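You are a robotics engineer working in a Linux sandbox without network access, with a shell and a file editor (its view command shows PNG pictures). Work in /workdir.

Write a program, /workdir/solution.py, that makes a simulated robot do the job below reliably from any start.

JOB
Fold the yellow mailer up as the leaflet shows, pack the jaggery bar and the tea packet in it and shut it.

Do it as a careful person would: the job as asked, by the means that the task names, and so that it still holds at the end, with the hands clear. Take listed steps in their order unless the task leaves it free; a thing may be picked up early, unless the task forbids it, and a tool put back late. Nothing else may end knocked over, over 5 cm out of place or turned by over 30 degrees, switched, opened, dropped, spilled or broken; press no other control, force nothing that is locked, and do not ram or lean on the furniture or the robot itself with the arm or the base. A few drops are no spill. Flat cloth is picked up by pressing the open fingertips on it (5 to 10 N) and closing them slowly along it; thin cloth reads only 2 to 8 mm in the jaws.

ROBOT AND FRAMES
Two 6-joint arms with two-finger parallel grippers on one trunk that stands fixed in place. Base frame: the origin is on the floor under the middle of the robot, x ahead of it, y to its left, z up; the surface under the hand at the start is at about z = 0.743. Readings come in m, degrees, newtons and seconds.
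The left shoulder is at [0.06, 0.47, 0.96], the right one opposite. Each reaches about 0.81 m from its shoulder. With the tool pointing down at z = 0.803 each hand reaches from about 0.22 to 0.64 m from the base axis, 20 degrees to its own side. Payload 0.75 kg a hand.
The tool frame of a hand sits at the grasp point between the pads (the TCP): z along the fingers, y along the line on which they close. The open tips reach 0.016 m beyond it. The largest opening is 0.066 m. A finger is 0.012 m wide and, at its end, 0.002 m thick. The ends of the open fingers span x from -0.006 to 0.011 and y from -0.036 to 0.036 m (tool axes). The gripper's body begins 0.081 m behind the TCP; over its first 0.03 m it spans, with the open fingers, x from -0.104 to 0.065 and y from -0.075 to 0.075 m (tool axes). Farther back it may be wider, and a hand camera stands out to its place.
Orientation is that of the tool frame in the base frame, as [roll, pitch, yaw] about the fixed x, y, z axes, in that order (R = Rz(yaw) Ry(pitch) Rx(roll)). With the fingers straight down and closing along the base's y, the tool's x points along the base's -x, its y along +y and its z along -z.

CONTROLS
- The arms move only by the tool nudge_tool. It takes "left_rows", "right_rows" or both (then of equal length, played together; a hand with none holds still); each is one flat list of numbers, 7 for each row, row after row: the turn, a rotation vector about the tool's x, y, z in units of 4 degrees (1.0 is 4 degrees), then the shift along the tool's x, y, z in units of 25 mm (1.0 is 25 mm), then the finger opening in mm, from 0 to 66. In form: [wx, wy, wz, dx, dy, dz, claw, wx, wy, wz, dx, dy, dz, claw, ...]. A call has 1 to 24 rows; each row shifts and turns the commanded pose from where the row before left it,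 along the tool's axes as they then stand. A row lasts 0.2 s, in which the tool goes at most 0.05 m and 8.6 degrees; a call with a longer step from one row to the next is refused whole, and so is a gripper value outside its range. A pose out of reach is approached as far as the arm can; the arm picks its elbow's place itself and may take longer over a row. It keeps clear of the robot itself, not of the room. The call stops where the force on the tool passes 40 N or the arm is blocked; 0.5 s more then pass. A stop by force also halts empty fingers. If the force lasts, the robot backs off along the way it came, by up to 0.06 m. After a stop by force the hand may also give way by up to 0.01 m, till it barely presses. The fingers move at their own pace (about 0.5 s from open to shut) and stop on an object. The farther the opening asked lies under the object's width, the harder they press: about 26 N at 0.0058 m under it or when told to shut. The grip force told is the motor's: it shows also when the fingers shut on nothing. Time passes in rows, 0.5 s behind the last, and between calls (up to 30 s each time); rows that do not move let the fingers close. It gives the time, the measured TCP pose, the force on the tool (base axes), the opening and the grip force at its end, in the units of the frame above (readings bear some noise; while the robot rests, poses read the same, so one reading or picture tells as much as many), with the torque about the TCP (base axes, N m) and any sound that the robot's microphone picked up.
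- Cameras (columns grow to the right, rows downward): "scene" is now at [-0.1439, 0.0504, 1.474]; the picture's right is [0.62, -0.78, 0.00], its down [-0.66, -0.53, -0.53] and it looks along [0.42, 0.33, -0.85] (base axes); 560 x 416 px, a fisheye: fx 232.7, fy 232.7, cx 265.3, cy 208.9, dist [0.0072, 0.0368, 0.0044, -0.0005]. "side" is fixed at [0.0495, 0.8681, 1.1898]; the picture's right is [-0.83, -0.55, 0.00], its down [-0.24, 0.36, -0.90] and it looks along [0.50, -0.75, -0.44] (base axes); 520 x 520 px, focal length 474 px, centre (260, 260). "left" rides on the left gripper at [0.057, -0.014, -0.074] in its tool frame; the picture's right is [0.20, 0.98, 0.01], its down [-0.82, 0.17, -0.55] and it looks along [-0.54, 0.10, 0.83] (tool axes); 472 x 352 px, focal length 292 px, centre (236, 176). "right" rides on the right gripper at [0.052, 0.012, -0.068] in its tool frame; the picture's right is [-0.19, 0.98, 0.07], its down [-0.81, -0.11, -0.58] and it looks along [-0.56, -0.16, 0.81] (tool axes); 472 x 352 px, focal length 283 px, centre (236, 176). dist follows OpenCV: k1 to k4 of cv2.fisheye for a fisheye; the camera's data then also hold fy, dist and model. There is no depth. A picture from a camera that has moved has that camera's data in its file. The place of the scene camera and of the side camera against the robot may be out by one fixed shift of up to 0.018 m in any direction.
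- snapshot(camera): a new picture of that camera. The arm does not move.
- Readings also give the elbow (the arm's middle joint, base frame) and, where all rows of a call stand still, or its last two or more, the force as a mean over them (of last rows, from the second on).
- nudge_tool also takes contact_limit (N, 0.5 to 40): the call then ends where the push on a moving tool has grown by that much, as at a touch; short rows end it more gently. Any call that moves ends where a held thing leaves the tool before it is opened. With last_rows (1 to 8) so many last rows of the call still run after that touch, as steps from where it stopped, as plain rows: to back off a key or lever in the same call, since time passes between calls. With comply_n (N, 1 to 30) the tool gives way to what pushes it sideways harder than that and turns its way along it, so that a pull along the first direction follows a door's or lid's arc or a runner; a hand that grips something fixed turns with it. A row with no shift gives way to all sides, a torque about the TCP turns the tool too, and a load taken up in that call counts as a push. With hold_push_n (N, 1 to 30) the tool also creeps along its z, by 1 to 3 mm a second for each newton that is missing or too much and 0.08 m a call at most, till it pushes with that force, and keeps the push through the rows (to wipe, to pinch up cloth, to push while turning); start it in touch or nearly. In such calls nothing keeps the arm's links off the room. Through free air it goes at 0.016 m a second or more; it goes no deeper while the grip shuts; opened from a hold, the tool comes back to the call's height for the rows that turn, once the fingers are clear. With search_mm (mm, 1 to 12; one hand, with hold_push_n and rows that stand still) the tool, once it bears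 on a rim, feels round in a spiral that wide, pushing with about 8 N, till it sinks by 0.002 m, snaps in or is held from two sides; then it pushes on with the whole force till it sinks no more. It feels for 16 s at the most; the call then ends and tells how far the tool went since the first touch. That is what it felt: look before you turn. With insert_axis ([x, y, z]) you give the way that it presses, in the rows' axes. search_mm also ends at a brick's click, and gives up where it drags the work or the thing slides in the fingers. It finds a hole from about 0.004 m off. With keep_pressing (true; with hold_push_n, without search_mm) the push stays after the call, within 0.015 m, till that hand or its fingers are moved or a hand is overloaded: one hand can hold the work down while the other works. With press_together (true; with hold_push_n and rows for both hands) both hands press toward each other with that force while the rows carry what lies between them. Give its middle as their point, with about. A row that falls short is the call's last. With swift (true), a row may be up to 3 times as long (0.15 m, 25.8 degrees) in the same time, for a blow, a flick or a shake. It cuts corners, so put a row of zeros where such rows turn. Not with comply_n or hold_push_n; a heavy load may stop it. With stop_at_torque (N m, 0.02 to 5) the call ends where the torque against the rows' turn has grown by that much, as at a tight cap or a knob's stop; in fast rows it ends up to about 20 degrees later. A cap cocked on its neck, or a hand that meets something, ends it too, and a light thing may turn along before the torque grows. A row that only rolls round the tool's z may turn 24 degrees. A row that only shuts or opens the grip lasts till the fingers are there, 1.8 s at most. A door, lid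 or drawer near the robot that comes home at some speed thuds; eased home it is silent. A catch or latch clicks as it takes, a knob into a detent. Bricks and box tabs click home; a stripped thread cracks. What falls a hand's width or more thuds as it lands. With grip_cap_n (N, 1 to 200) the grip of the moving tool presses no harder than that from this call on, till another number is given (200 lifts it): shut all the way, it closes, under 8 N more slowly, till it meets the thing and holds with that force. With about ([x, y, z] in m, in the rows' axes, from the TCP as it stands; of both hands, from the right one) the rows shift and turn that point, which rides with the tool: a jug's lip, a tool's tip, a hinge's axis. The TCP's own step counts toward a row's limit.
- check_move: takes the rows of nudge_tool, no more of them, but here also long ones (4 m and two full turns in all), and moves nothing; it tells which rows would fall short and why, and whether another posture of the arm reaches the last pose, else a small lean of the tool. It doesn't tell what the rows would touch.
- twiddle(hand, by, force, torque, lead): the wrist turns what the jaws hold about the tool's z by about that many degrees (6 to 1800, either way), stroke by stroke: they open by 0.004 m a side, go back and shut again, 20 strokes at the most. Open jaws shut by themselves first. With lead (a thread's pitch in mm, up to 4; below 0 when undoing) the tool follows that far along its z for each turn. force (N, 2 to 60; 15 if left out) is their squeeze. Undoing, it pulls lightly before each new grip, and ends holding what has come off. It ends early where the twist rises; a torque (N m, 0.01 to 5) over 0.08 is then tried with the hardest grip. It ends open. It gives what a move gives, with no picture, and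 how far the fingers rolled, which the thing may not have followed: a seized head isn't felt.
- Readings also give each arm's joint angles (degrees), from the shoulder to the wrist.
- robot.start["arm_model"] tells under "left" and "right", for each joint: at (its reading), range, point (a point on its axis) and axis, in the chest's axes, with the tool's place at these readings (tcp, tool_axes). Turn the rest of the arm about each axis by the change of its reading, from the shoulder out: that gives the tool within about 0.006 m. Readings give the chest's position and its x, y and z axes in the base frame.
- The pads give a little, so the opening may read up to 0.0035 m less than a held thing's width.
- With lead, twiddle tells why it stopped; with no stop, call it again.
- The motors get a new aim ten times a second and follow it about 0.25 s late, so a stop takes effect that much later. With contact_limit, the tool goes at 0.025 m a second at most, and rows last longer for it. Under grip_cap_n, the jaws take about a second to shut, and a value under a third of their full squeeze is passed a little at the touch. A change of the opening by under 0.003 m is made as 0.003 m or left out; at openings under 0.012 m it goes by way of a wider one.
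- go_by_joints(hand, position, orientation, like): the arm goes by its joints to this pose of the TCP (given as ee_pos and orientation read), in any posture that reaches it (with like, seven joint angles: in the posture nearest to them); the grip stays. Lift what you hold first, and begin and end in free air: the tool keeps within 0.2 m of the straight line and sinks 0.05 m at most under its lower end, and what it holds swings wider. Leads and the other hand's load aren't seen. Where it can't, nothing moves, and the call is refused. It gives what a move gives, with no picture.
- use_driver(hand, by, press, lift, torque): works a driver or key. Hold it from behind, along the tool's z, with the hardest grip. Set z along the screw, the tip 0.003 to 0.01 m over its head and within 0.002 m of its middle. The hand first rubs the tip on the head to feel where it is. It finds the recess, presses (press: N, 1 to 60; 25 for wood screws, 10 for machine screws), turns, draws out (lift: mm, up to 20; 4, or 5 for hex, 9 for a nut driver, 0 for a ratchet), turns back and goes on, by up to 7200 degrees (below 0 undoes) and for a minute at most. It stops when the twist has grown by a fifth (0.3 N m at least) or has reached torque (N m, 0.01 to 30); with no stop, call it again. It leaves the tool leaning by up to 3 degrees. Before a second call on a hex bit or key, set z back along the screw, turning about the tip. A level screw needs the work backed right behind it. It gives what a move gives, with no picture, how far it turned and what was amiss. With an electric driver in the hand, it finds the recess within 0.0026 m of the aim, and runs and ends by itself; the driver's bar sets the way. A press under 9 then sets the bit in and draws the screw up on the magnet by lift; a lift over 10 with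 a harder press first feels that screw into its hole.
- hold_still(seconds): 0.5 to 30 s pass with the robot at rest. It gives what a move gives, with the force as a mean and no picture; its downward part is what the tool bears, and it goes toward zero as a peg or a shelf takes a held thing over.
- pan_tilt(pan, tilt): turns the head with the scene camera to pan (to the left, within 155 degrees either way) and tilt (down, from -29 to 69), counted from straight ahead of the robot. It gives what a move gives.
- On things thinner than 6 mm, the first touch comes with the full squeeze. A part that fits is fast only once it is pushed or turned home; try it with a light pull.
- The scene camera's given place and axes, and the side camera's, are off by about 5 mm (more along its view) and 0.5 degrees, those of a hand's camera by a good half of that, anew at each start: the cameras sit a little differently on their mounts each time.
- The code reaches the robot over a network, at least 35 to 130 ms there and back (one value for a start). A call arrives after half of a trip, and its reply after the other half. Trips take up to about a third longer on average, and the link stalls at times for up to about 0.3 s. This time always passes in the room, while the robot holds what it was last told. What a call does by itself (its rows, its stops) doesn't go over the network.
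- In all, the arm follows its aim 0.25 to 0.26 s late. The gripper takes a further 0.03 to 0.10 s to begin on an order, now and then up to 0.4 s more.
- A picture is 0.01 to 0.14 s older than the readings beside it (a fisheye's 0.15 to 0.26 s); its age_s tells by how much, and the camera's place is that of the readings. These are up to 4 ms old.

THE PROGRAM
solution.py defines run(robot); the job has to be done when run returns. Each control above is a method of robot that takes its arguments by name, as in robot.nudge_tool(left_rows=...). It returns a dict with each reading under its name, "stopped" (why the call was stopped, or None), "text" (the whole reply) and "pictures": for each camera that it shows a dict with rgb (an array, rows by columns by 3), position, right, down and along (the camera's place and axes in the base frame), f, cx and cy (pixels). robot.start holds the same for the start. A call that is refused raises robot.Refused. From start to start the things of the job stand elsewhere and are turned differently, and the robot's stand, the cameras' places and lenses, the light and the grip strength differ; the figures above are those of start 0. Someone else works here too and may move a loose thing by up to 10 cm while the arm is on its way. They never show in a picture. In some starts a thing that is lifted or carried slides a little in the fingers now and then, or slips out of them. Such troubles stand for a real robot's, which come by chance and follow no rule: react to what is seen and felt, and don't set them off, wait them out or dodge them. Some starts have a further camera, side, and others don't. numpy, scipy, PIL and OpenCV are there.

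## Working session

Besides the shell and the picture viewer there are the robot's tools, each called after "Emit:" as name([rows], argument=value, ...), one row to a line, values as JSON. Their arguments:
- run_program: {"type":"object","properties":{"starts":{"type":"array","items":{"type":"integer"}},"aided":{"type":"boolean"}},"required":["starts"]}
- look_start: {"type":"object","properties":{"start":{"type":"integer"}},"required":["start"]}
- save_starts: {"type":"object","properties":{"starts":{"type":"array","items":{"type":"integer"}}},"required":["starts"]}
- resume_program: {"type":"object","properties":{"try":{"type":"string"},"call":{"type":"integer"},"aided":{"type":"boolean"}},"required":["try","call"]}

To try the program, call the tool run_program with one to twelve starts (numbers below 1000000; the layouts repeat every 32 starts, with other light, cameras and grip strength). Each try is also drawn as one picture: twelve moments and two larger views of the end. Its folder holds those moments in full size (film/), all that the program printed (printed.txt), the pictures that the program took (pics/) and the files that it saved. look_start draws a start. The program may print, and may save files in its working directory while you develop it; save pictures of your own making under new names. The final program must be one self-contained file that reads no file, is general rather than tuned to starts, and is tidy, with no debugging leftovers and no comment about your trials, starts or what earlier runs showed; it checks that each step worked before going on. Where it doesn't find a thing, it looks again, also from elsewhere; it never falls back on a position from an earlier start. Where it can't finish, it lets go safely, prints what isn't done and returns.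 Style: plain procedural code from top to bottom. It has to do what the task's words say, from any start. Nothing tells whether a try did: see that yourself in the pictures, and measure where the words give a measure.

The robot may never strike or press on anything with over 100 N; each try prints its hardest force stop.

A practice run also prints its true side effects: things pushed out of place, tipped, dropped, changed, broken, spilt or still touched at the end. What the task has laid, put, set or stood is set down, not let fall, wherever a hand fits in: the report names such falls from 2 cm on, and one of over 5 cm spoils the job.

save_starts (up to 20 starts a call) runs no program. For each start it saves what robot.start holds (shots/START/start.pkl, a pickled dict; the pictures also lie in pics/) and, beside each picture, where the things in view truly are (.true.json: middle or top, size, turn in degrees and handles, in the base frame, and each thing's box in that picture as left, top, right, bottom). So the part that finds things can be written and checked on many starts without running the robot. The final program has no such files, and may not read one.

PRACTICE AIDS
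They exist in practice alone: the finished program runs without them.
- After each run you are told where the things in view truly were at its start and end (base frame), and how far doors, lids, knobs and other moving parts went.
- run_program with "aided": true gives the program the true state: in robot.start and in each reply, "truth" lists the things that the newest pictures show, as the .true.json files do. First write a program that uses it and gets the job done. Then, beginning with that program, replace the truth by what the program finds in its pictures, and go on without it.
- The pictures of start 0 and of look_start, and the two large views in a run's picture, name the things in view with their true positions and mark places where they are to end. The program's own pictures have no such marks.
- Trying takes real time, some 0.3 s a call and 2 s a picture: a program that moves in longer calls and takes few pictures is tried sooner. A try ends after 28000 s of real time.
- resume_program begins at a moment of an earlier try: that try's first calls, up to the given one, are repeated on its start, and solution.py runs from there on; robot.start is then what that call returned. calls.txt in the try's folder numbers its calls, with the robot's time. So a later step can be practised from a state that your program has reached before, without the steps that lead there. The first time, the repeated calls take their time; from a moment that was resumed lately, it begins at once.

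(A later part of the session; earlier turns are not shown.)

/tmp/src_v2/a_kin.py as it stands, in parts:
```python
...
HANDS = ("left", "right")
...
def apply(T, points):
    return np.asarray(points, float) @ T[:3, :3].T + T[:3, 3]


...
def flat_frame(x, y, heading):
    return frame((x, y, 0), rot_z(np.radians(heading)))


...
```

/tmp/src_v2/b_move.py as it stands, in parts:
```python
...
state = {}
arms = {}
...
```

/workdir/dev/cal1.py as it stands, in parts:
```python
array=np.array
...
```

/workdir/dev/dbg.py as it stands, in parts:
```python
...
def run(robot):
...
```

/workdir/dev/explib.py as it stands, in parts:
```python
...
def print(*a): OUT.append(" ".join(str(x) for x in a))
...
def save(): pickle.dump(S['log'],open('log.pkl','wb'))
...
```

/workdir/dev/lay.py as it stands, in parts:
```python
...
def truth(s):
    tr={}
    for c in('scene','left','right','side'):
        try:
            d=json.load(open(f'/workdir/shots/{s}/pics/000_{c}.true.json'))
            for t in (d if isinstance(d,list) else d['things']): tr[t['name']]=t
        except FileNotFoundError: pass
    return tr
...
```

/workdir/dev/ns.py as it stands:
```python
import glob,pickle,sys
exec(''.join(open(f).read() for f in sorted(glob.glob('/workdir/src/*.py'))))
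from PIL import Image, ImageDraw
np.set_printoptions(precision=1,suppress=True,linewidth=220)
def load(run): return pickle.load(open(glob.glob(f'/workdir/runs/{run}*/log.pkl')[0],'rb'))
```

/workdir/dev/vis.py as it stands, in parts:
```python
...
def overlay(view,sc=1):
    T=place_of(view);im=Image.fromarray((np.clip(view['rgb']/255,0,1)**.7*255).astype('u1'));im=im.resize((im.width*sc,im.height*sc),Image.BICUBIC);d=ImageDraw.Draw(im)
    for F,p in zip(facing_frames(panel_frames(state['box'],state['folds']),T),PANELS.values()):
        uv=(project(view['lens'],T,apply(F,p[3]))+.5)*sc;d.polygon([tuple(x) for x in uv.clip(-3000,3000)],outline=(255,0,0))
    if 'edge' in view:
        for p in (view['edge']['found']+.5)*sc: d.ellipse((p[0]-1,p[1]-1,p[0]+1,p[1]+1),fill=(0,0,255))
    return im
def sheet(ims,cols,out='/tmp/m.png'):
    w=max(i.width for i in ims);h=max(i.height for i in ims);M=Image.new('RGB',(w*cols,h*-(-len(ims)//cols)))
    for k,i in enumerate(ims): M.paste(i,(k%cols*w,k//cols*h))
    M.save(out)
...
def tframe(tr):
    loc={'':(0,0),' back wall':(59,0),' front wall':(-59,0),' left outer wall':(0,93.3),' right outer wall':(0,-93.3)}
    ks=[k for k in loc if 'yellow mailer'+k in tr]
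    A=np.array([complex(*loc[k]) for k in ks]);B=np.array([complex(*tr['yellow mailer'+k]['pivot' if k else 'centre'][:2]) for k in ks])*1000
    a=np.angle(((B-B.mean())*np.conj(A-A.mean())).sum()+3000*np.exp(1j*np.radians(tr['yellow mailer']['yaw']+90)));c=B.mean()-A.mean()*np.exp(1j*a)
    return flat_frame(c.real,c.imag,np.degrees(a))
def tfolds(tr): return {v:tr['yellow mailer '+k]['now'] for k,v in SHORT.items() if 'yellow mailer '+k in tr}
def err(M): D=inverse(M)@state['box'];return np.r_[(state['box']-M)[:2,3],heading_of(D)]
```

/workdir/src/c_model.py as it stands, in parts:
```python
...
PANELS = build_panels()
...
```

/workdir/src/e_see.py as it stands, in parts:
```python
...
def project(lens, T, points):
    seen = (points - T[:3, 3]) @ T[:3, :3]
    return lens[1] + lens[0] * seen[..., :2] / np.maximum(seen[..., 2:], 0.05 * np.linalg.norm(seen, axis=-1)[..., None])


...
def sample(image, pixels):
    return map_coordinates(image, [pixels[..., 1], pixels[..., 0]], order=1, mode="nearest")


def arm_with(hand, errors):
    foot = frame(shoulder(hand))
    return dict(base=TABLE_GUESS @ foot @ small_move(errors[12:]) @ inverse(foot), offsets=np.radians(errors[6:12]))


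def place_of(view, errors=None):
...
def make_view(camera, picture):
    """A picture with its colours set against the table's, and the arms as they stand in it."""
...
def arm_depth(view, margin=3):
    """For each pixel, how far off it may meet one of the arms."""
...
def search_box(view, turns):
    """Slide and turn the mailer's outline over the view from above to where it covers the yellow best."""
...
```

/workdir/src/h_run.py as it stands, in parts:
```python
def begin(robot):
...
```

```bash
cd /workdir/dev; cat cal3.py | head -70; python3 - <<'E'
from ns import *
L=load('009_start1')
print(len(L),[ (e['tag'],list(e.get('pictures',{}))) for e in L[:8]])
print(L[2].keys()); print(L[1].keys())
E
```

```text
from cal2 import *
for run in('009_start1','009_start3'):
  L=[r for r in pickle.load(open(f'../runs/{run}/log.pkl','rb')) if 'time' in r]
  for h in('left','right'):
    D=[d for d in DD if d['run']==run and d['h']==h]
    for d in D:
        i=[r['time'] for r in L].index(d['r']['time']);d['dir']=np.sign(d['q']-ik(h,*rpose(L[i-2],h)))
        d['qj']=qread(d['r'],h)
    names=['offs','mount','flex','lash','world','dir','gain','sq']
    for use in(['world'],['world','dir'],['world','gain'],['world','flex','lash'],['world','gain','sq'],names):
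        mask=np.repeat([n in use+['offs','mount'] for n in names],6)
        def f(x):
            x=x*mask;out=[]
            for d in D:
                q=d['q']+np.radians(x[:6]+x[12:18]*d['g']+x[18:24]*np.tanh(d['g']/.05)+x[30:36]*d['dir']+x[36:42]*np.sin(d['q'])+x[42:48]*np.cos(d['q']))
                T=np.linalg.inv(mv(d['M'],np.r_[x[24:27]/1000,np.radians(x[27:30])]))@mv(T4(*fk(h,q)),np.r_[x[6:9]/1000,np.radians(x[9:12])])@d['mount']
                out.append(((pj(d['p'],d['P'],T)-d['e'])*d['nn']).sum(1))
            return np.concatenate(out+[x*.5])
        s=least_squares(f,np.zeros(48),max_nfev=6);print('  ',use[1:3],'rms %.2f'%s.fun.std(),*[s.x[i:i+6] for i in range(0,48,6) if mask[i] and len(use)<5 and (len(use)==1 or names[i//6] in use[1:])])
    print()
258 [('start', ['scene', 'right', 'left', 'side']), ('go', []), ('', []), ('hold', []), ('snap', ['scene']), ('', []), ('hold', []), ('snap', ['scene'])]
dict_keys(['tag', 'cmd', 'stopped', 'time', 'left_ee_pos', 'left_orientation', 'left_ft_force', 'left_torque', 'left_width', 'left_finger_force', 'left_joint angles', 'left_elbow', 'right_ee_pos', 'right_orientation', 'right_ft_force', 'right_torque', 'right_width', 'right_finger_force', 'right_joint angles', 'right_elbow', 'chest position', 'chest axes', 'head pan, tilt', 'truth', 'pictures'])
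dict_keys(['tag', 'cmd', 'stopped', 'time', 'left_ee_pos', 'left_orientation', 'left_ft_force', 'left_torque', 'left_width', 'left_finger_force', 'left_joint angles', 'left_elbow', 'right_ee_pos', 'right_orientation', 'right_ft_force', 'right_torque', 'right_width', 'right_finger_force', 'right_joint angles', 'right_elbow', "left joints allow a turn about the tool's z of", "right joints allow a turn about the tool's z of", 'chest position', 'chest axes', 'head pan, tilt', 'truth', 'pictures'])
```

View /workdir/start0/pics/000_scene.png

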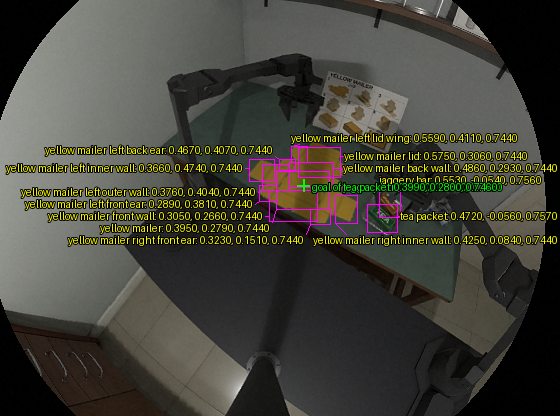

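```bash
cd /workdir/dev; cat > t1.py <<'E'
from vis import *
def setup(run):
    L=load(run);begin(types.SimpleNamespace(start=L[0]))
    sv=make_view('scene',L[0]['pictures']['scene']);search_box(sv,range(-60,91,5));print(fit([sv],{'box':[30,30,10]},[14,8,5]))
    V={'left':[],'right':[],'scene':[]}
    for i,e in enumerate(L):
        if e['tag']=='snap':
            state['reading']=L[i-1] if 'left_ee_pos' not in e else e
            for c,p in e['pictures'].items(): V[c].append(make_view(c,p))
    tr={t['name']:t for e in L[:3] for t in e.get('truth',[])}
    return L,sv,V,tr
if __name__=='__main__':
  for run in('009_start1','009_start3'):
    L,sv,V,tr=setup(run);M=tframe(tr);print(err(M),{k:len(v) for k,v in V.items()},tr['yellow mailer']['centre'],state['table colour'])
    t=time.time()
    r=fit([sv]+V['left']+V['right'],{'box':[30,30,10],**SPREADS},[30,25,15,8,5,3]);print(time.time()-t)
    print(r.T);print(err(M));
    for k,v in state['errors'].items(): print(k,v)
    print([round(float(v['res'].std()),1) for v in V['left']+V['right'] if len(v['res'])])
    if run[-1]=='1': sheet([overlay(v).resize((354,264)) for v in V['left'][::4]+V['right'][::4]],4)
E
python3 - < t1.py
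```

```text
[[   0.8 1130. ]]
[-2.4 -2.9 -0.2] {'left': 24, 'right': 24, 'scene': 3} [0.332, -0.007, 0.744] {'scene': array([0.9, 1. , 0.9], dtype=float32), 'left': array([0.9, 1. , 0.8], dtype=float32), 'right': array([0.9, 1. , 0.8], dtype=float32)}
2.6026084423065186
[[   0.8    0.9    1.     1.     1.     1.     1.     1.     1.     1.     1.     1.     1.     1.     0.9    1.     1.     1.     0.9    1.     0.9    1.     1.     0.9    1.     1.     1.     0.9    0.9    0.9    0.9
     1.     0.9    1.     1.     0.9    0.9    1.     0.9    1.     1.     0.8    0.9    0.9    1.     0.8    0.8    0.9    0.9]
 [1105.   955.   555.   890.  1000.   675.   575.   475.   700.   840.   975.   770.   615.   590.   840.   880.   395.   655.   450.   595.   335.   530.   555.   330.   590.   175.   385.   625.   645.   265.   415.
   805.   485.   570.   545.   520.   350.   590.   495.   490.   340.   250.  1100.   370.   715.   210.   140.   555.   560. ]]
[-2.5  1.6  0. ]
scene [-3.8  2.1 -1.1  0.   0.  -0.1]
left [ 0.5  0.6 -1.6 -0.1  0.2  0.1  0.6 -0.1  0.2 -1.9  1.2  1.2  0.2  0.1 -3.4  0.1 -0.3 -0. ]
right [ 1.6  2.5  3.2  0.  -0.1 -0.2 -1.1 -0.1  0.2  3.5  1.1 -3.2  0.1 -0.6 -2.7  0.2 -0.2 -0.1]
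[0.7, 0.4, 0.6, 0.9, 0.5, 0.6, 0.5, 0.5, 1.1, 0.8, 0.6, 0.8, 0.4, 0.7, 0.7, 0.6, 0.5, 0.5, 0.7, 0.8, 0.6, 0.9, 0.5, 0.5, 0.2, 0.4, 0.6, 0.7, 0.8, 0.9, 0.6, 0.7, 0.8, 0.4, 0.4, 0.6, 0.8, 0.7, 0.5, 1.0, 0.6, 0.7, 0.4, 0.6, 1.1, 0.2, 0.6, 0.5]
[[   0.8 1100. ]]
[1.9 9.8 0.8] {'left': 24, 'right': 24, 'scene': 3} [0.333, 0.062, 0.74] {'scene': array([0.8, 1. , 0.9], dtype=float32), 'left': array([1.1, 1. , 0.9], dtype=float32), 'right': array([1. , 1. , 0.9], dtype=float32)}
2.5931882858276367
[[   0.8    0.9    1.     1.     1.     1.     0.9    1.     1.     1.     1.     1.     1.     0.9    1.     1.     1.     1.     1.     1.     0.9    1.     1.     1.     1.     1.     0.9    0.9    1.     0.9    1.
     1.     0.9    0.9    1.     0.9    1.     0.9    1.     0.9    1.     0.9    1.     1.     1.     0.9    1.     0.9    1. ]
 [1095.    35.   590.   835.   230.   510.   270.   710.   405.   450.   875.   320.   430.   115.   260.   435.   260.   500.   320.   650.   300.   655.   550.   425.   575.   685.   730.   340.   640.   780.   665.
   265.   575.   395.   590.   510.   590.  1055.   485.   575.   525.   875.   725.   985.   600.   490.   545.   615.   620. ]]
[4.7 2.6 0.2]
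scene [ 4.6 -1.4 -1.5 -0.  -0.   0.4]
left [-1.8 -1.6  6.2 -0.  -0.2  0.   0.8  0.4 -0.1 -3.5 -0.9 -3.5 -1.7 -1.7  0.6  0.1 -0.6 -0. ]
right [ 1.5 -0.1  3.3 -0.1 -0.1 -0.1  0.1 -0.  -0.2 -0.3 -0.7  2.2  1.5  2.4 -0.3  0.1 -0.1  0. ]
[0.6, 0.7, 0.8, 0.7, 0.7, 0.2, 0.4, 0.4, 0.6, 0.7, 0.6, 0.5, 0.3, 0.2, 0.6, 0.5, 0.6, 0.4, 0.5, 0.4, 0.6, 0.6, 0.7, 0.6, 0.4, 0.6, 1.0, 0.8, 0.7, 0.5, 0.7, 0.9, 0.8, 0.7, 0.7, 0.6, 0.7, 0.8, 0.6, 0.8, 0.7, 0.6, 1.0, 0.6, 0.7, 0.3, 0.6, 0.5]
```

```bash
cd /workdir/dev; cat > t2.py <<'E'
from t1 import *
L,sv,V,tr=setup('009_start1')
fit([sv]+V['left']+V['right'],{'box':[30,30,10],**SPREADS},[30,25,15,8,5,3]);G=err(tframe(tr));print(G)
for h in HANDS: arms[h].update(arm_with(h,state['errors'][h]))
pickle.dump((state['errors'],state['table colour']),open('cal_s1.pkl','wb'))
rng=np.random.default_rng(0);ims=[]
for run in('035','043','045','046','048','050','053'):
    L=load(run);T={};rd=None
    for i,e in enumerate(L):
        if e is None: continue
        fresh={t['name']:t for t in e.get('truth',[])};T.update(fresh)
        if 'left_ee_pos' in e: rd=e
        if e['tag']=='snapshot' and 'scene' in e['pictures']:
            state['reading']=rd;v=make_view('scene',e['pictures']['scene']);M=tframe(fresh);F={**{n:0. for n in PANELS},**tfolds(T)}
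            state['box']=M@flat_frame(*rng.normal(0,[4,4,1.5]));free=[k for k,a in F.items() if abs(a)>3 and k!='floor']
            state['folds']={k:a+(rng.normal(0,4) if k in free else 0) for k,a in F.items()}
            t=time.time();r=fit([v],{'box':[15,15,5],**{k:8 for k in free}},[20,14,8,5],3)
            print(run,i,r[0],err(M)-G,' '.join(f'{k}={F[k]:.0f}{state["folds"][k]-F[k]:+.0f}' for k in ('back','lid','tuck','front') if k in free),round(time.time()-t,1))
            ims.append(overlay(v,2).crop((150,200,650,600)).resize((400,320)))
sheet(ims[::max(1,len(ims)//12)][:12],4)
E
python3 - < t2.py
```

```text
[[   0.8 1130. ]]
[-2.5  1.6  0. ]
035 32 [   0.9 1240. ] [-0.3  0.6 -0.2]  0.0
035 39 [   0.9 1130. ] [-0.7  0.8 -0.4]  0.0
035 46 [   0.8 1020. ] [-1.1  0.5 -0.8] back=31+1 0.0
035 64 [  0.5 705. ] [-1.8  0.4 -0.3] back=150+11 0.0
043 68 [   0.9 1095. ] [-1.2  0.2 -0.2] back=89-1 0.0
043 73 [   0.8 1010. ] [-1.7  0.2  0.1] back=84-1 0.0
043 81 [  0.8 975. ] [-1.6  0.   0.1] back=84-1 0.0
043 82 [  0.8 950. ] [-1.7  0.1  0.1] back=84-1 0.0
043 97 [  0.8 930. ] [ 0.5  0.4 -0.1] back=84-2 front=6-3 0.0
043 103 [  0.8 500. ] [-0.4  1.9 -0.4] back=84-1 front=6-3 0.0
043 116 [  0.7 780. ] [-2.5  1.1  0.4] back=84-2 front=60-4 0.0
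043 121 [   0.8 1085. ] [-0.3  0.3 -0.2] back=83-1 front=51-1 0.0
043 128 [   0.8 1000. ] [0.2 0.5 0.4] back=82-1 front=64-8 0.0
043 136 [  0.8 850. ] [-0.9 -0.7  0.9] back=82-1 front=64-9 0.0
043 145 [  0.8 935. ] [0.9 0.2 0.5] back=88-0 front=63-8 0.0
046 182 [  0.9 795. ] [-1.2 -0.8 -0.3] back=88-1 front=89-7 0.0
046 186 [   0.9 1200. ] [-1.2 -0.1  0.2] back=88-1 front=89-6 0.0
046 196 [   0.8 1045. ] [-1.6  0.1 -0.2] back=88+1 front=89-4 0.0
046 203 [  0.8 965. ] [-1.4  0.5  0.2] back=88+1 front=89-2 0.0
046 210 [  0.8 935. ] [-1.3  0.5  0.1] back=88+1 front=90+0 0.0
046 219 [  0.8 845. ] [-1.7 -0.1  0.2] back=90+1 front=90-1 0.0
046 236 [  0.8 910. ] [-0.9 -0.9 -0.4] back=90+1 front=90-1 0.0
046 246 [  0.8 970. ] [-0.2 -0.5 -0.3] back=91+1 lid=13+1 front=91-8 0.0
048 219 [  0.7 705. ] [-1.2  0.8  0.4] back=90+1 front=90-5 0.0
048 230 [  0.8 945. ] [-1.7  0.3  0. ] back=90+1 front=90-3 0.0
048 232 [  0.8 950. ] [-1.4  0.1  0. ] back=90+1 front=90+5 0.0
048 236 [  0.8 980. ] [-1.6  0.5 -0.1] back=90+1 front=90-2 0.0
048 243 [  0.8 920. ] [-1.8  0.9 -0.1] back=90+1 front=91-3 0.0
048 245 [  0.8 920. ] [-2.   0.7 -0.1] back=90+1 front=91-4 0.0
050 236 [  0.7 810. ] [-1.2  0.1 -0.1] back=90+1 front=90-2 0.0
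050 240 [  0.7 910. ] [-1.5 -0.  -0.1] back=90+1 front=90+17 0.0
050 251 [  0.8 975. ] [-1.2  0.6 -0.3] back=90-1 front=91+6 0.0
050 259 [  0.7 740. ] [-1.  -0.8  0.3] back=90-1 front=90-0 0.0
050 269 [  0.7 765. ] [-0.8 -0.1  0.1] back=86-4 lid=-41+7 tuck=151+2 front=90-3 0.0
050 273 [  0.7 890. ] [-0.7  1.4 -0. ] back=89-2 lid=-22-2 tuck=84+5 front=90+2 0.0
050 280 [  0.7 760. ] [-1.2  2.7 -0.6] back=91-2 lid=3+1 tuck=84+9 front=91+3 0.0
050 283 [   0.8 1045. ] [-1.   1.1 -0.4] back=91+1 lid=3-4 tuck=84-2 front=91+3 0.0
050 290 [   0.7 1190. ] [-1.2  0.1 -0.1] back=91+0 lid=3-3 tuck=84+11 front=91+3 0.0
050 293 [   0.8 1375. ] [-1.2  0.2 -0.2] back=91-0 lid=3-2 tuck=84+10 front=91+2 0.0
050 305 [   0.7 1030. ] [38.8 11.4  2.8] back=91-0 tuck=76+8 front=90-2 0.0
053 259 [  0.5 630. ] [-0.5 -0.3  0. ] back=90-1 front=90+6 0.0
053 265 [  0.5 690. ] [-0.8  2.2 -0.2] back=90-2 tuck=122+9 front=90-2 0.0
053 269 [  0.5 685. ] [-1.2  1.4  0.2] back=90-1 tuck=61+2 front=90+1 0.0
053 279 [  0.5 630. ] [-1.3  1.1  0.3] back=89-3 lid=-24+1 tuck=61+2 front=91+4 0.0
053 282 [  0.5 695. ] [-0.5  1.6  0.1] back=89-3 lid=-24+2 tuck=61+0 front=91+4 0.0
053 289 [  0.5 940. ] [ 2.2 -0.6  0.1] back=89-2 lid=-21+1 tuck=61-2 front=90+4 0.0
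053 292 [   0.5 1035. ] [-0.8 -0.4 -0.3] back=89-1 lid=-21+2 tuck=61-3 front=90+2 0.0
053 303 [   0.8 1720. ] [-1.5 -0.2  0.4] back=89-2 lid=-21+2 tuck=61+2 front=90-1 0.0
053 320 [   0.8 1430. ] [-1.7 -1.1  0.6] back=89-2 lid=-21+3 tuck=61+2 front=90-1 0.0
053 321 [   0.8 1455. ] [-1.6 -1.4  0.6] back=89-2 lid=-21+2 tuck=61+3 front=90-0 0.0
053 334 [   0.8 1465. ] [-1.5 -1.7  0.3] back=89-3 lid=-21+4 tuck=61+1 front=90-0 0.0
053 335 [   0.8 1395. ] [-1.7 -1.3  0.5] back=89-2 lid=-21+3 tuck=61+2 front=90-1 0.0
053 343 [  0.7 920. ] [-1.7 -2.5 -0.3] back=91-3 lid=42+2 tuck=61-5 front=91-2 0.0
053 367 [   0.8 1535. ] [-1.7 -1.1  0.4] back=91-3 lid=91-10 tuck=88+6 front=89+0 0.0
```

View /tmp/m.png

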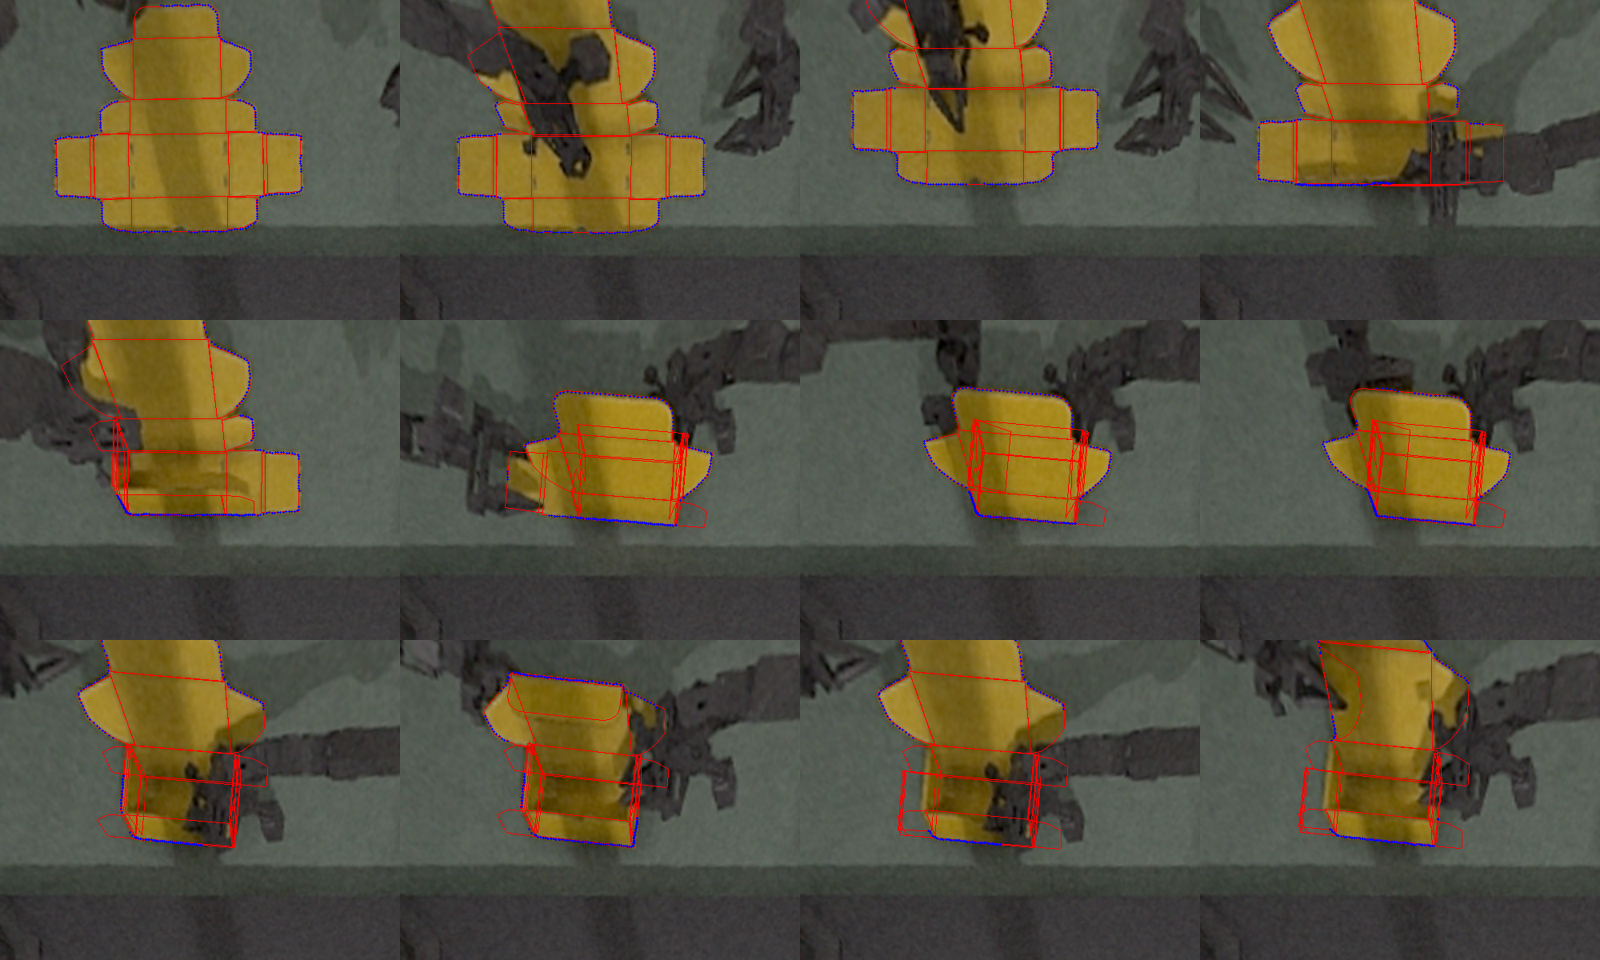

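```bash
cd /workdir/dev; cat > t3.py <<'E'
from vis import *
def start_view(s):
    d=pickle.load(open(f'/workdir/shots/{s}/start.pkl','rb'));begin(types.SimpleNamespace(start=d))
    return make_view('scene',d['pictures']['scene']),d
if __name__=='__main__':
    ims=[]
    for s in (0,2,5,8,9,12,17,21,24,28,29,31):
        v,d=start_view(s);im=Image.fromarray((np.clip(v['rgb']/255,0,1)**.7*255).astype('u1'));ImageDraw.Draw(im).text((3,3),f"{s} {d['head pan, tilt']}");ims.append(im)
    sheet(ims,3)
E
python3 - < t3.py
```

```text
(no output)
```

View /tmp/m.png

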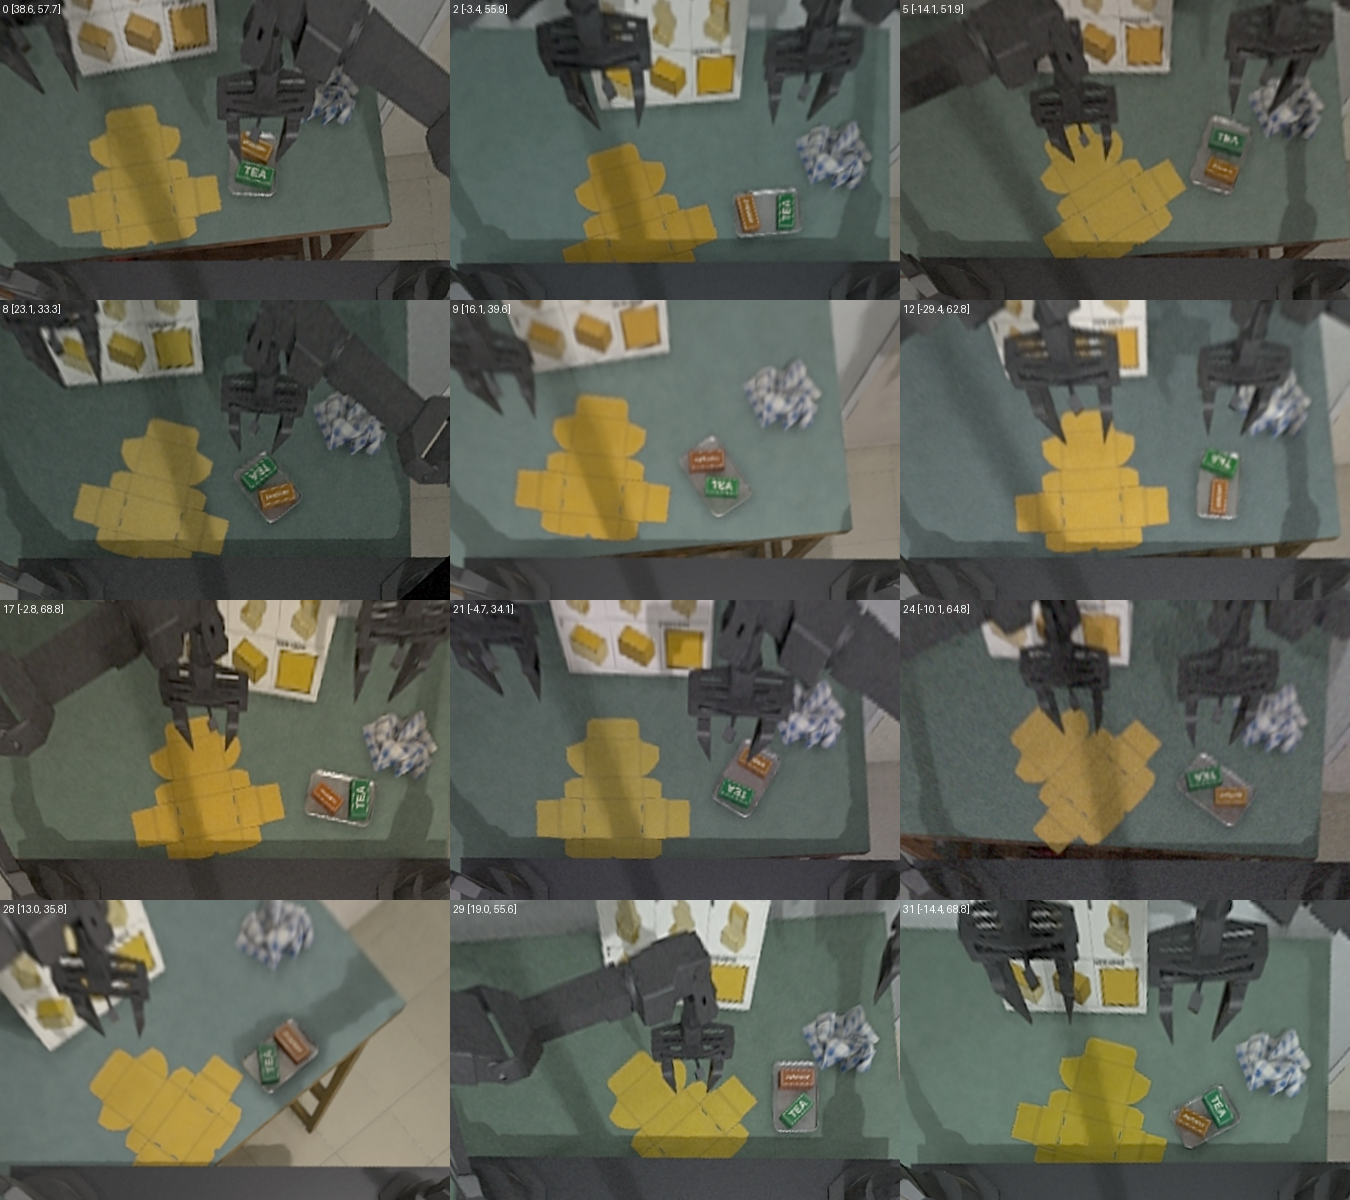

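```bash
cd /workdir/dev; python3 - <<'E'
from t3 import *
L=load('053');ims=[]
for i,e in enumerate(L):
    if e and e['tag']=='snapshot' and 'right' in e['pictures'] and i<335:
        ims.append(Image.fromarray(np.uint8(e['pictures']['right']['rgb'])));print(i,[(t['name'],t['centre'],t['size'],t['yaw']) for t in e['truth'] if t['name'] in('tea packet','jaggery bar','parcel tray')])
for s in (0,21,8,24):
    d=pickle.load(open(f'/workdir/shots/{s}/start.pkl','rb'));ims.append(Image.fromarray(np.uint8(d['pictures']['right']['rgb'])))
sheet(ims,3)
for s in range(32):
    tr=truth(s);a,b=tr['tea packet'],tr['jaggery bar']
    import itertools
    def rect(t): return apply(flat_frame(t['centre'][0]*1000,t['centre'][1]*1000,t['yaw']),[(x*t['size'][0]*500,y*t['size'][1]*500,0) for x in np.linspace(-1,1,21) for y in np.linspace(-1,1,11)])
    gap=cKDTree(rect(a)).query(rect(b))[0].min()
    print(s,np.array(a['size'])*1000,np.array(b['size'])*1000,'gap %.0f'%gap,[round((t['centre'][2]+t['size'][2]/2-tr['yellow mailer']['centre'][2])*1000+1.5) for t in(a,b)],a.get('tilt'),b.get('tilt'),end=' | ' if s%2==0 else '\n')
E
```

```text
305 [('jaggery bar', [0.347, -0.326, 0.756], [0.102, 0.051, 0.019], -119.0), ('tea packet', [0.431, -0.342, 0.757], [0.11, 0.054, 0.02], 80.0), ('parcel tray', [0.389, -0.334, 0.749], [0.127, 0.191, 0.013], -100.0)]
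323 [('jaggery bar', [0.362, 0.072, 0.755], [0.102, 0.051, 0.019], 0.0), ('tea packet', [0.431, -0.342, 0.757], [0.11, 0.054, 0.02], 80.0), ('parcel tray', [0.389, -0.334, 0.749], [0.127, 0.191, 0.013], -100.0)]
0 [112.  55.  21.] [106.  53.  19.] gap 14 [25, 23] 0 0 | 1 [110.  54.  20.] [102.  51.  19.] gap 18 [25, 23] 0 0
2 [99. 49. 19.] [102.  51.  19.] gap 49 [23, 23] 0 0 | 3 [110.  54.  21.] [96. 48. 20.] gap 16 [25, 25] 0 0
4 [113.  56.  20.] [103.  52.  19.] gap 33 [25, 23] 0 0 | 5 [106.  52.  21.] [94. 47. 20.] gap 36 [25, 24] 0 0
6 [109.  54.  20.] [100.  50.  21.] gap 27 [25, 25] 0 0 | 7 [101.  50.  20.] [101.  50.  19.] gap 25 [25, 23] 0 0
8 [102.  51.  19.] [102.  51.  20.] gap 15 [24, 25] 0 0 | 9 [98. 48. 20.] [104.  52.  20.] gap 24 [25, 25] 0 0
10 [104.  52.  21.] [108.  54.  20.] gap 15 [25, 24] 0 0 | 11 [105.  52.  18.] [106.  53.  19.] gap 24 [23, 23] 0 0
12 [102.  51.  21.] [98. 49. 20.] gap 17 [25, 24] 0 0 | 13 [101.  50.  20.] [99. 49. 22.] gap 31 [24, 26] 0 0
14 [101.  50.  21.] [105.  53.  19.] gap 13 [25, 23] 0 0 | 15 [98. 49. 22.] [99. 50. 19.] gap 18 [26, 23] 0 0
16 [109.  54.  21.] [102.  51.  20.] gap 52 [25, 24] 0 0 | 17 [111.  55.  20.] [93. 46. 19.] gap 17 [25, 23] 0 0
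18 [109.  54.  21.] [100.  50.  21.] gap 13 [25, 25] 0 0 | 19 [98. 49. 19.] [96. 48. 21.] gap 13 [23, 25] 0 0
20 [106.  52.  19.] [105.  53.  19.] gap 35 [23, 23] 0 0 | 21 [100.  49.  20.] [93. 47. 20.] gap 50 [25, 25] 0 0
22 [100.  50.  21.] [96. 48. 19.] gap 23 [26, 23] 0 0 | 23 [109.  54.  19.] [97. 48. 19.] gap 20 [23, 23] 0 0
24 [102.  51.  20.] [94. 47. 19.] gap 11 [25, 23] 0 0 | 25 [112.  55.  20.] [105.  53.  22.] gap 49 [25, 27] 0 0
26 [113.  56.  19.] [103.  52.  19.] gap 37 [23, 23] 0 0 | 27 [102.  51.  20.] [98. 49. 19.] gap 26 [25, 23] 0 0
28 [107.  53.  21.] [108.  54.  19.] gap 13 [25, 22] 0 0 | 29 [97. 48. 21.] [101.  51.  19.] gap 19 [25, 23] 0 0
30 [98. 49. 20.] [101.  51.  21.] gap 41 [25, 25] 0 0 | 31 [104.  51.  19.] [96. 48. 20.] gap 13 [24, 25] 0 0
```

View /tmp/m.png

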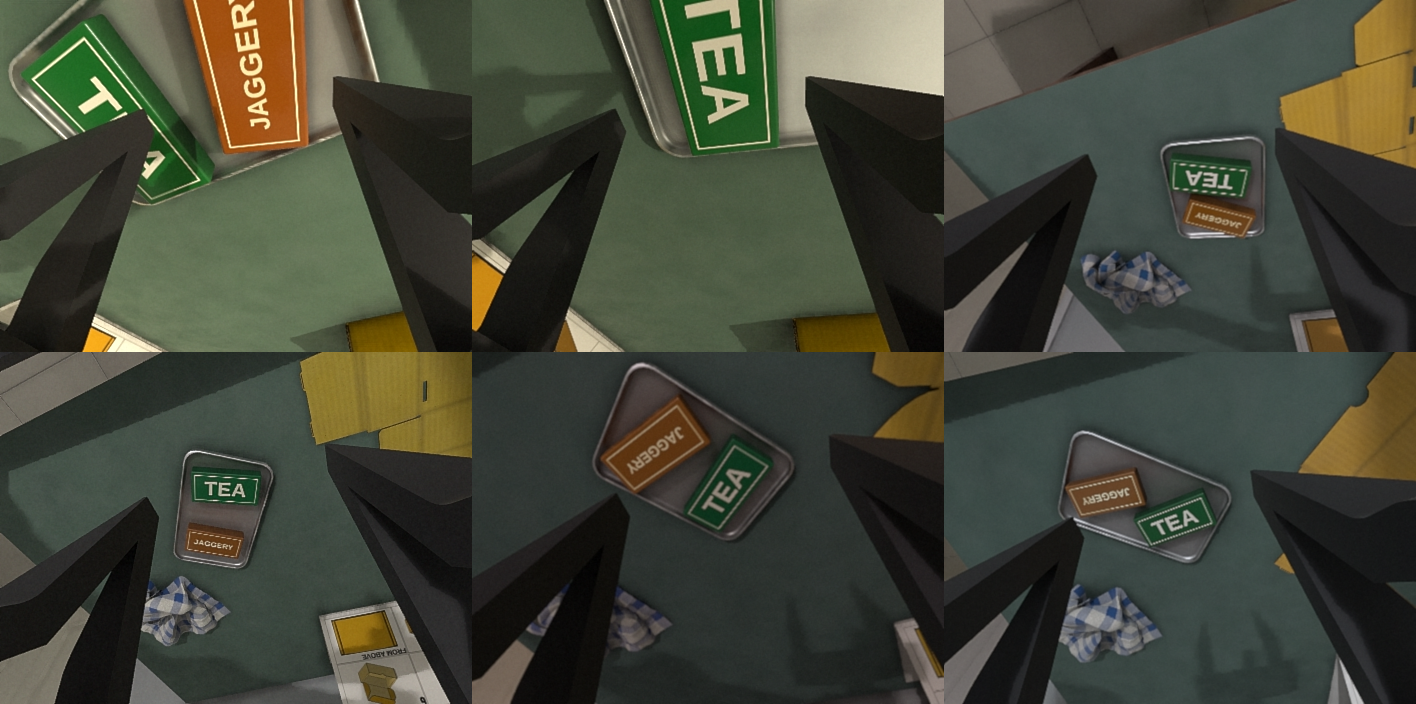

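```bash
cd /workdir/dev; python3 - <<'E'
from t3 import *
import matplotlib
E
python3 - <<'E'
from t3 import *
im=Image.new('RGB',(1400,800),'white');d=ImageDraw.Draw(im)
def P(k,w,c): return (k*700+350+w*250,150-c*300)
for k in(0,1):
    for w in np.arange(-1.2,1.3,.2): d.line([P(k,w,.5),P(k,w,-2.1)],fill=(220,)*3);d.text(P(k,w,.48),'%.1f'%w,fill=0)
    for c in np.arange(-2,.5,.2): d.line([P(k,-1.3,c),P(k,1.3,c)],fill=(220,)*3);d.text(P(k,-1.38,c),'%.1f'%c,fill=0)
rng=np.random.default_rng(0)
for s in range(32):
    v,st=start_view(s);tr=truth(s);z0=tr['yellow mailer']['centre'][2]*1000-1.5
    for k,v in enumerate((v,make_view('right',st['pictures']['right']))):
        T=place_of(v);A=arm_depth(v,10)
        for n,col in(('tea packet',(0,160,0)),('jaggery bar',(200,60,0)),('yellow mailer',(220,200,0))):
            t=tr[n];h=np.array(t['size'])*500
            if n[0]=='y': h=np.array([50,50,1.5])
            pts=apply(flat_frame(t['centre'][0]*1000,t['centre'][1]*1000,t['yaw']),rng.uniform(-.6,.6,(25,3))*h*[1,1,0])+[0,0,t['centre'][2]*1000+h[2]-741]
            px=project(v['lens'],T,pts);ok=(px>3).all(1)&(px<np.array(A.shape[::-1])-3).all(1)&(sample(A,px)>5000)
            for w,c in zip(sample(v['warm'],px[ok]),sample(v['cold'],px[ok])):
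                x,y=P(k,w,c);d.ellipse((x-2,y-2,x+2,y+2),fill=col)
im.save('/tmp/m.png')
ims=[]
for s in (0,5,8,9,12,17,21,24,28):
    v,st=start_view(s);f=lambda a:cv2.GaussianBlur(np.float32(a),(0,0),1.2)
    ims.append(Image.fromarray(np.uint8(np.clip(np.dstack([128+f(v['warm'])*600,np.where(np.hypot(f(v['warm']),f(v['cold'])*.7)>.11,128,0),128+f(v['cold'])*600]),0,255))))
sheet(ims,3,'/tmp/m2.png')
E
```

```text
Traceback (most recent call last):
  File "<stdin>", line 2, in <module>
ModuleNotFoundError: No module named 'matplotlib'
numpy/_core/fromnumeric.py:3860: RuntimeWarning: Mean of empty slice.
  return _methods._mean(a, axis=axis, dtype=dtype,
numpy/_core/_methods.py:136: RuntimeWarning: invalid value encountered in divide
  ret = um.true_divide(
```

View /tmp/m.png

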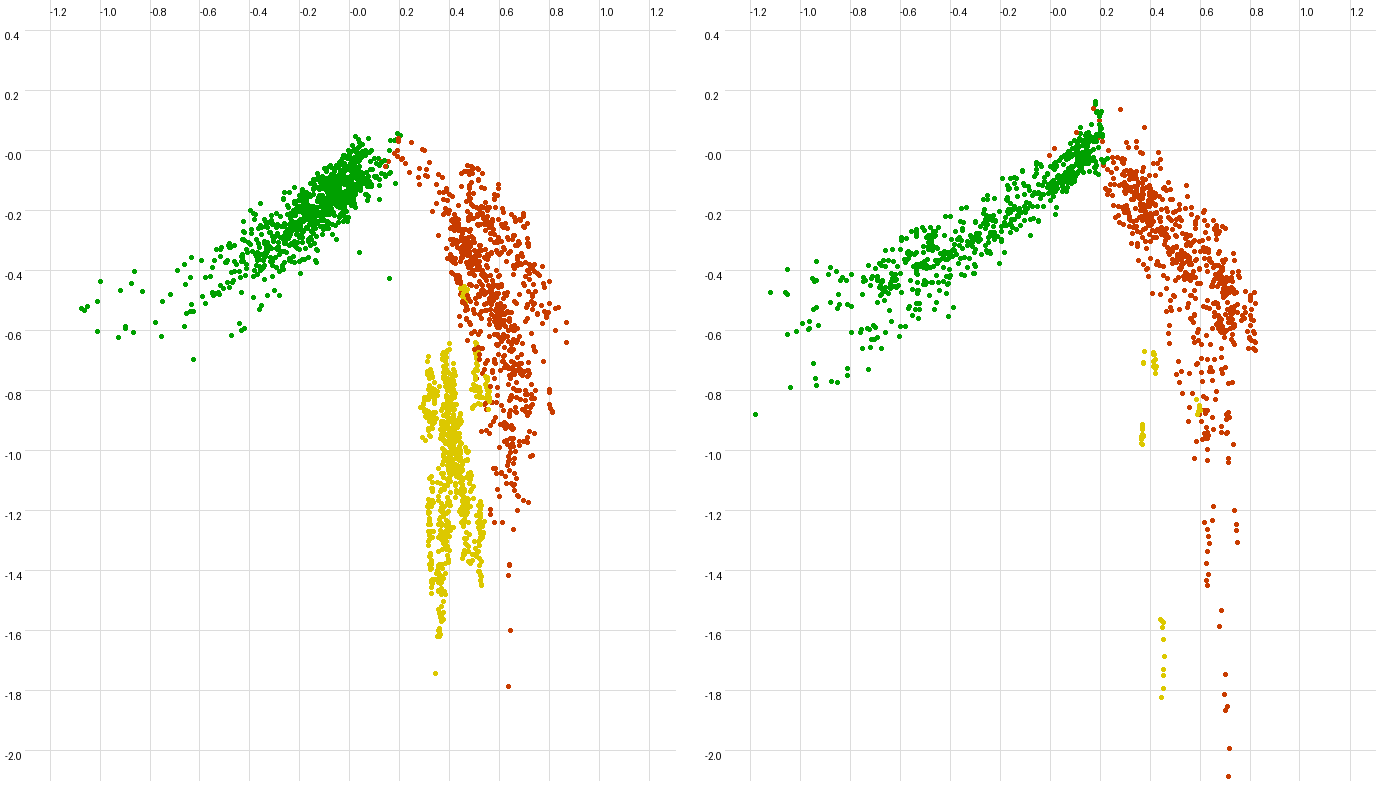

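View /tmp/m2.png

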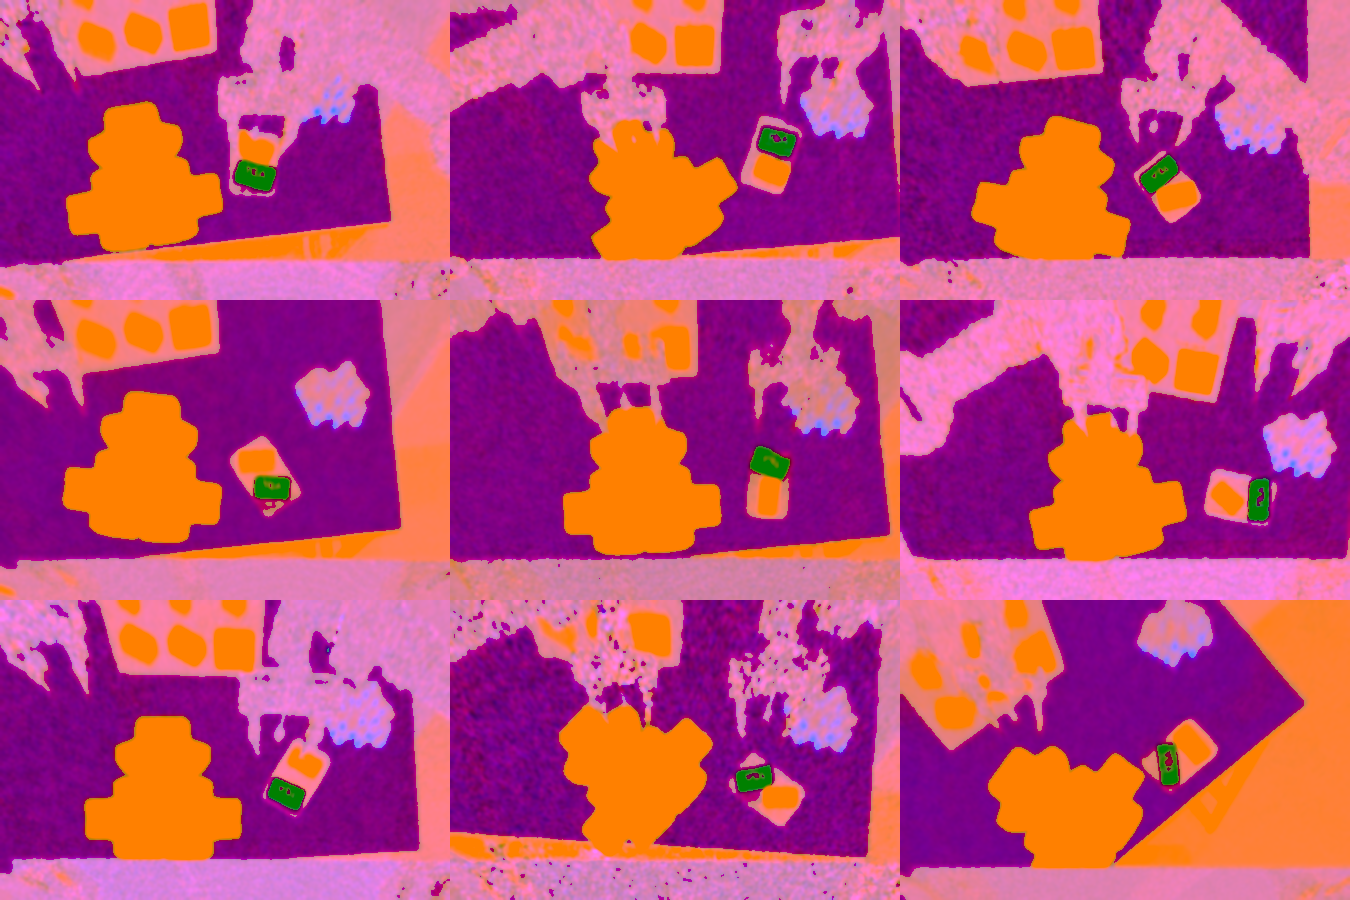

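```bash
cd /workdir; grep -h "STOP" runs/*/out.txt | sed 's/STOP [0-9]*//; s/[0-9.-]\+/N/g' | sort | uniq -c | sort -rn | head; ls -ld --time-style=full-iso runs/009_* ; ls -l --time-style=full-iso runs/009_start1 runs/009_start3 | grep -E "log.pkl|calls"; tail -1 runs/009_start1/calls.txt | cut -c1-100; cat runs/035_start1/out.txt | cut -c1-150; ls runs/035_start1; grep -n -A22 "^def drag" -r bak | cut -d- -f3- | head -40
```

```text
      9    stopped in row N (left hand): the force on the tool passed its limit at N N (the readings are from 
      2 stopped in row N (left hand): the force on the tool changed by as much as was asked; the 
      2    stopped in row N (left hand): the held thing left the tool; the commanded pose is now the measured o
      1 stopped in row N (left hand): the force on the tool changed by as much as was asked; the commanded pose now lies on the row's line, as far along as the tool got
      1    stopped in row N (right hand): the held thing left the tool; the commanded pose is now the measured 
      1    stopped in row N (left hand): the arm was blocked (hand on the robot's body); the commanded pose is 
      1    stopped in row N (left hand): the arm was blocked (hand on the other arm); the commanded pose is no
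drwxr-xr-x 4 agent agent 4096 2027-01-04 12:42:59.497784259 +0000 runs/009_start1
drwxr-xr-x 4 agent agent 4096 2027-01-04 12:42:57.145784160 +0000 runs/009_start3
-rw-r--r-- 1 agent agent     5636 1970-01-01 00:00:00.000000000 +0000 calls.txt
-rw-r--r-- 1 agent agent 29483288 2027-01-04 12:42:48.169783781 +0000 log.pkl
-rw-r--r-- 1 agent agent     5566 1970-01-01 00:00:00.000000000 +0000 calls.txt
-rw-r--r-- 1 agent agent 29463972 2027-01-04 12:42:46.137783696 +0000 log.pkl
257 435.5 s nudge_tool
43 forked l[ 65.3  81.6 134.4] f[ 6  0 -4] M[ 2.  -1.4] -1.3 t0 | B=77 lid=8 Lw=11
46 lifted M[0. 0.] 0.0 t0 | B=31 lid=1 Lw=11
55 100.0 l[ 39.1  73.3 137.8] f[ 6  1 -3] M[ 1.  -2.1] -0.7 t11 | B=101 lid=4 Ro=3 Rt=4 Ri=4 Rfe=1 Rbe=-3 Lw=22
57 130 l[ 2.8 68.7 67.5] f[3 1 4] M[1.  0.3] -0.6 t0 | B=134 lid=4 Rt=-1 Ri=1 Rfe=1 Rbe=-1 Lw=11
59 150 l[18.1 68.3 43. ] f[ 2  0 18] M[-1.   0.7] 0.0 t0 | B=142 lid=2 Lbe=-8 Rfe=1 Rbe=-8 Lw=11
61 174 l[27.6 70.6 30.2] f[ 7 -3 34] M[-1.   0.7] 0.0 t0 | B=146 lid=2 Lbe=-20 Rfe=1 Rbe=-20 Lw=11
64 done M[0. 0.] 0.0 t0 | lid=1 Lbe=-15 Rfe=1 Rbe=-17 Lw=11
calls.txt
film
film.png
log.pkl
out.txt
pics
printed.txt
solution.py
```

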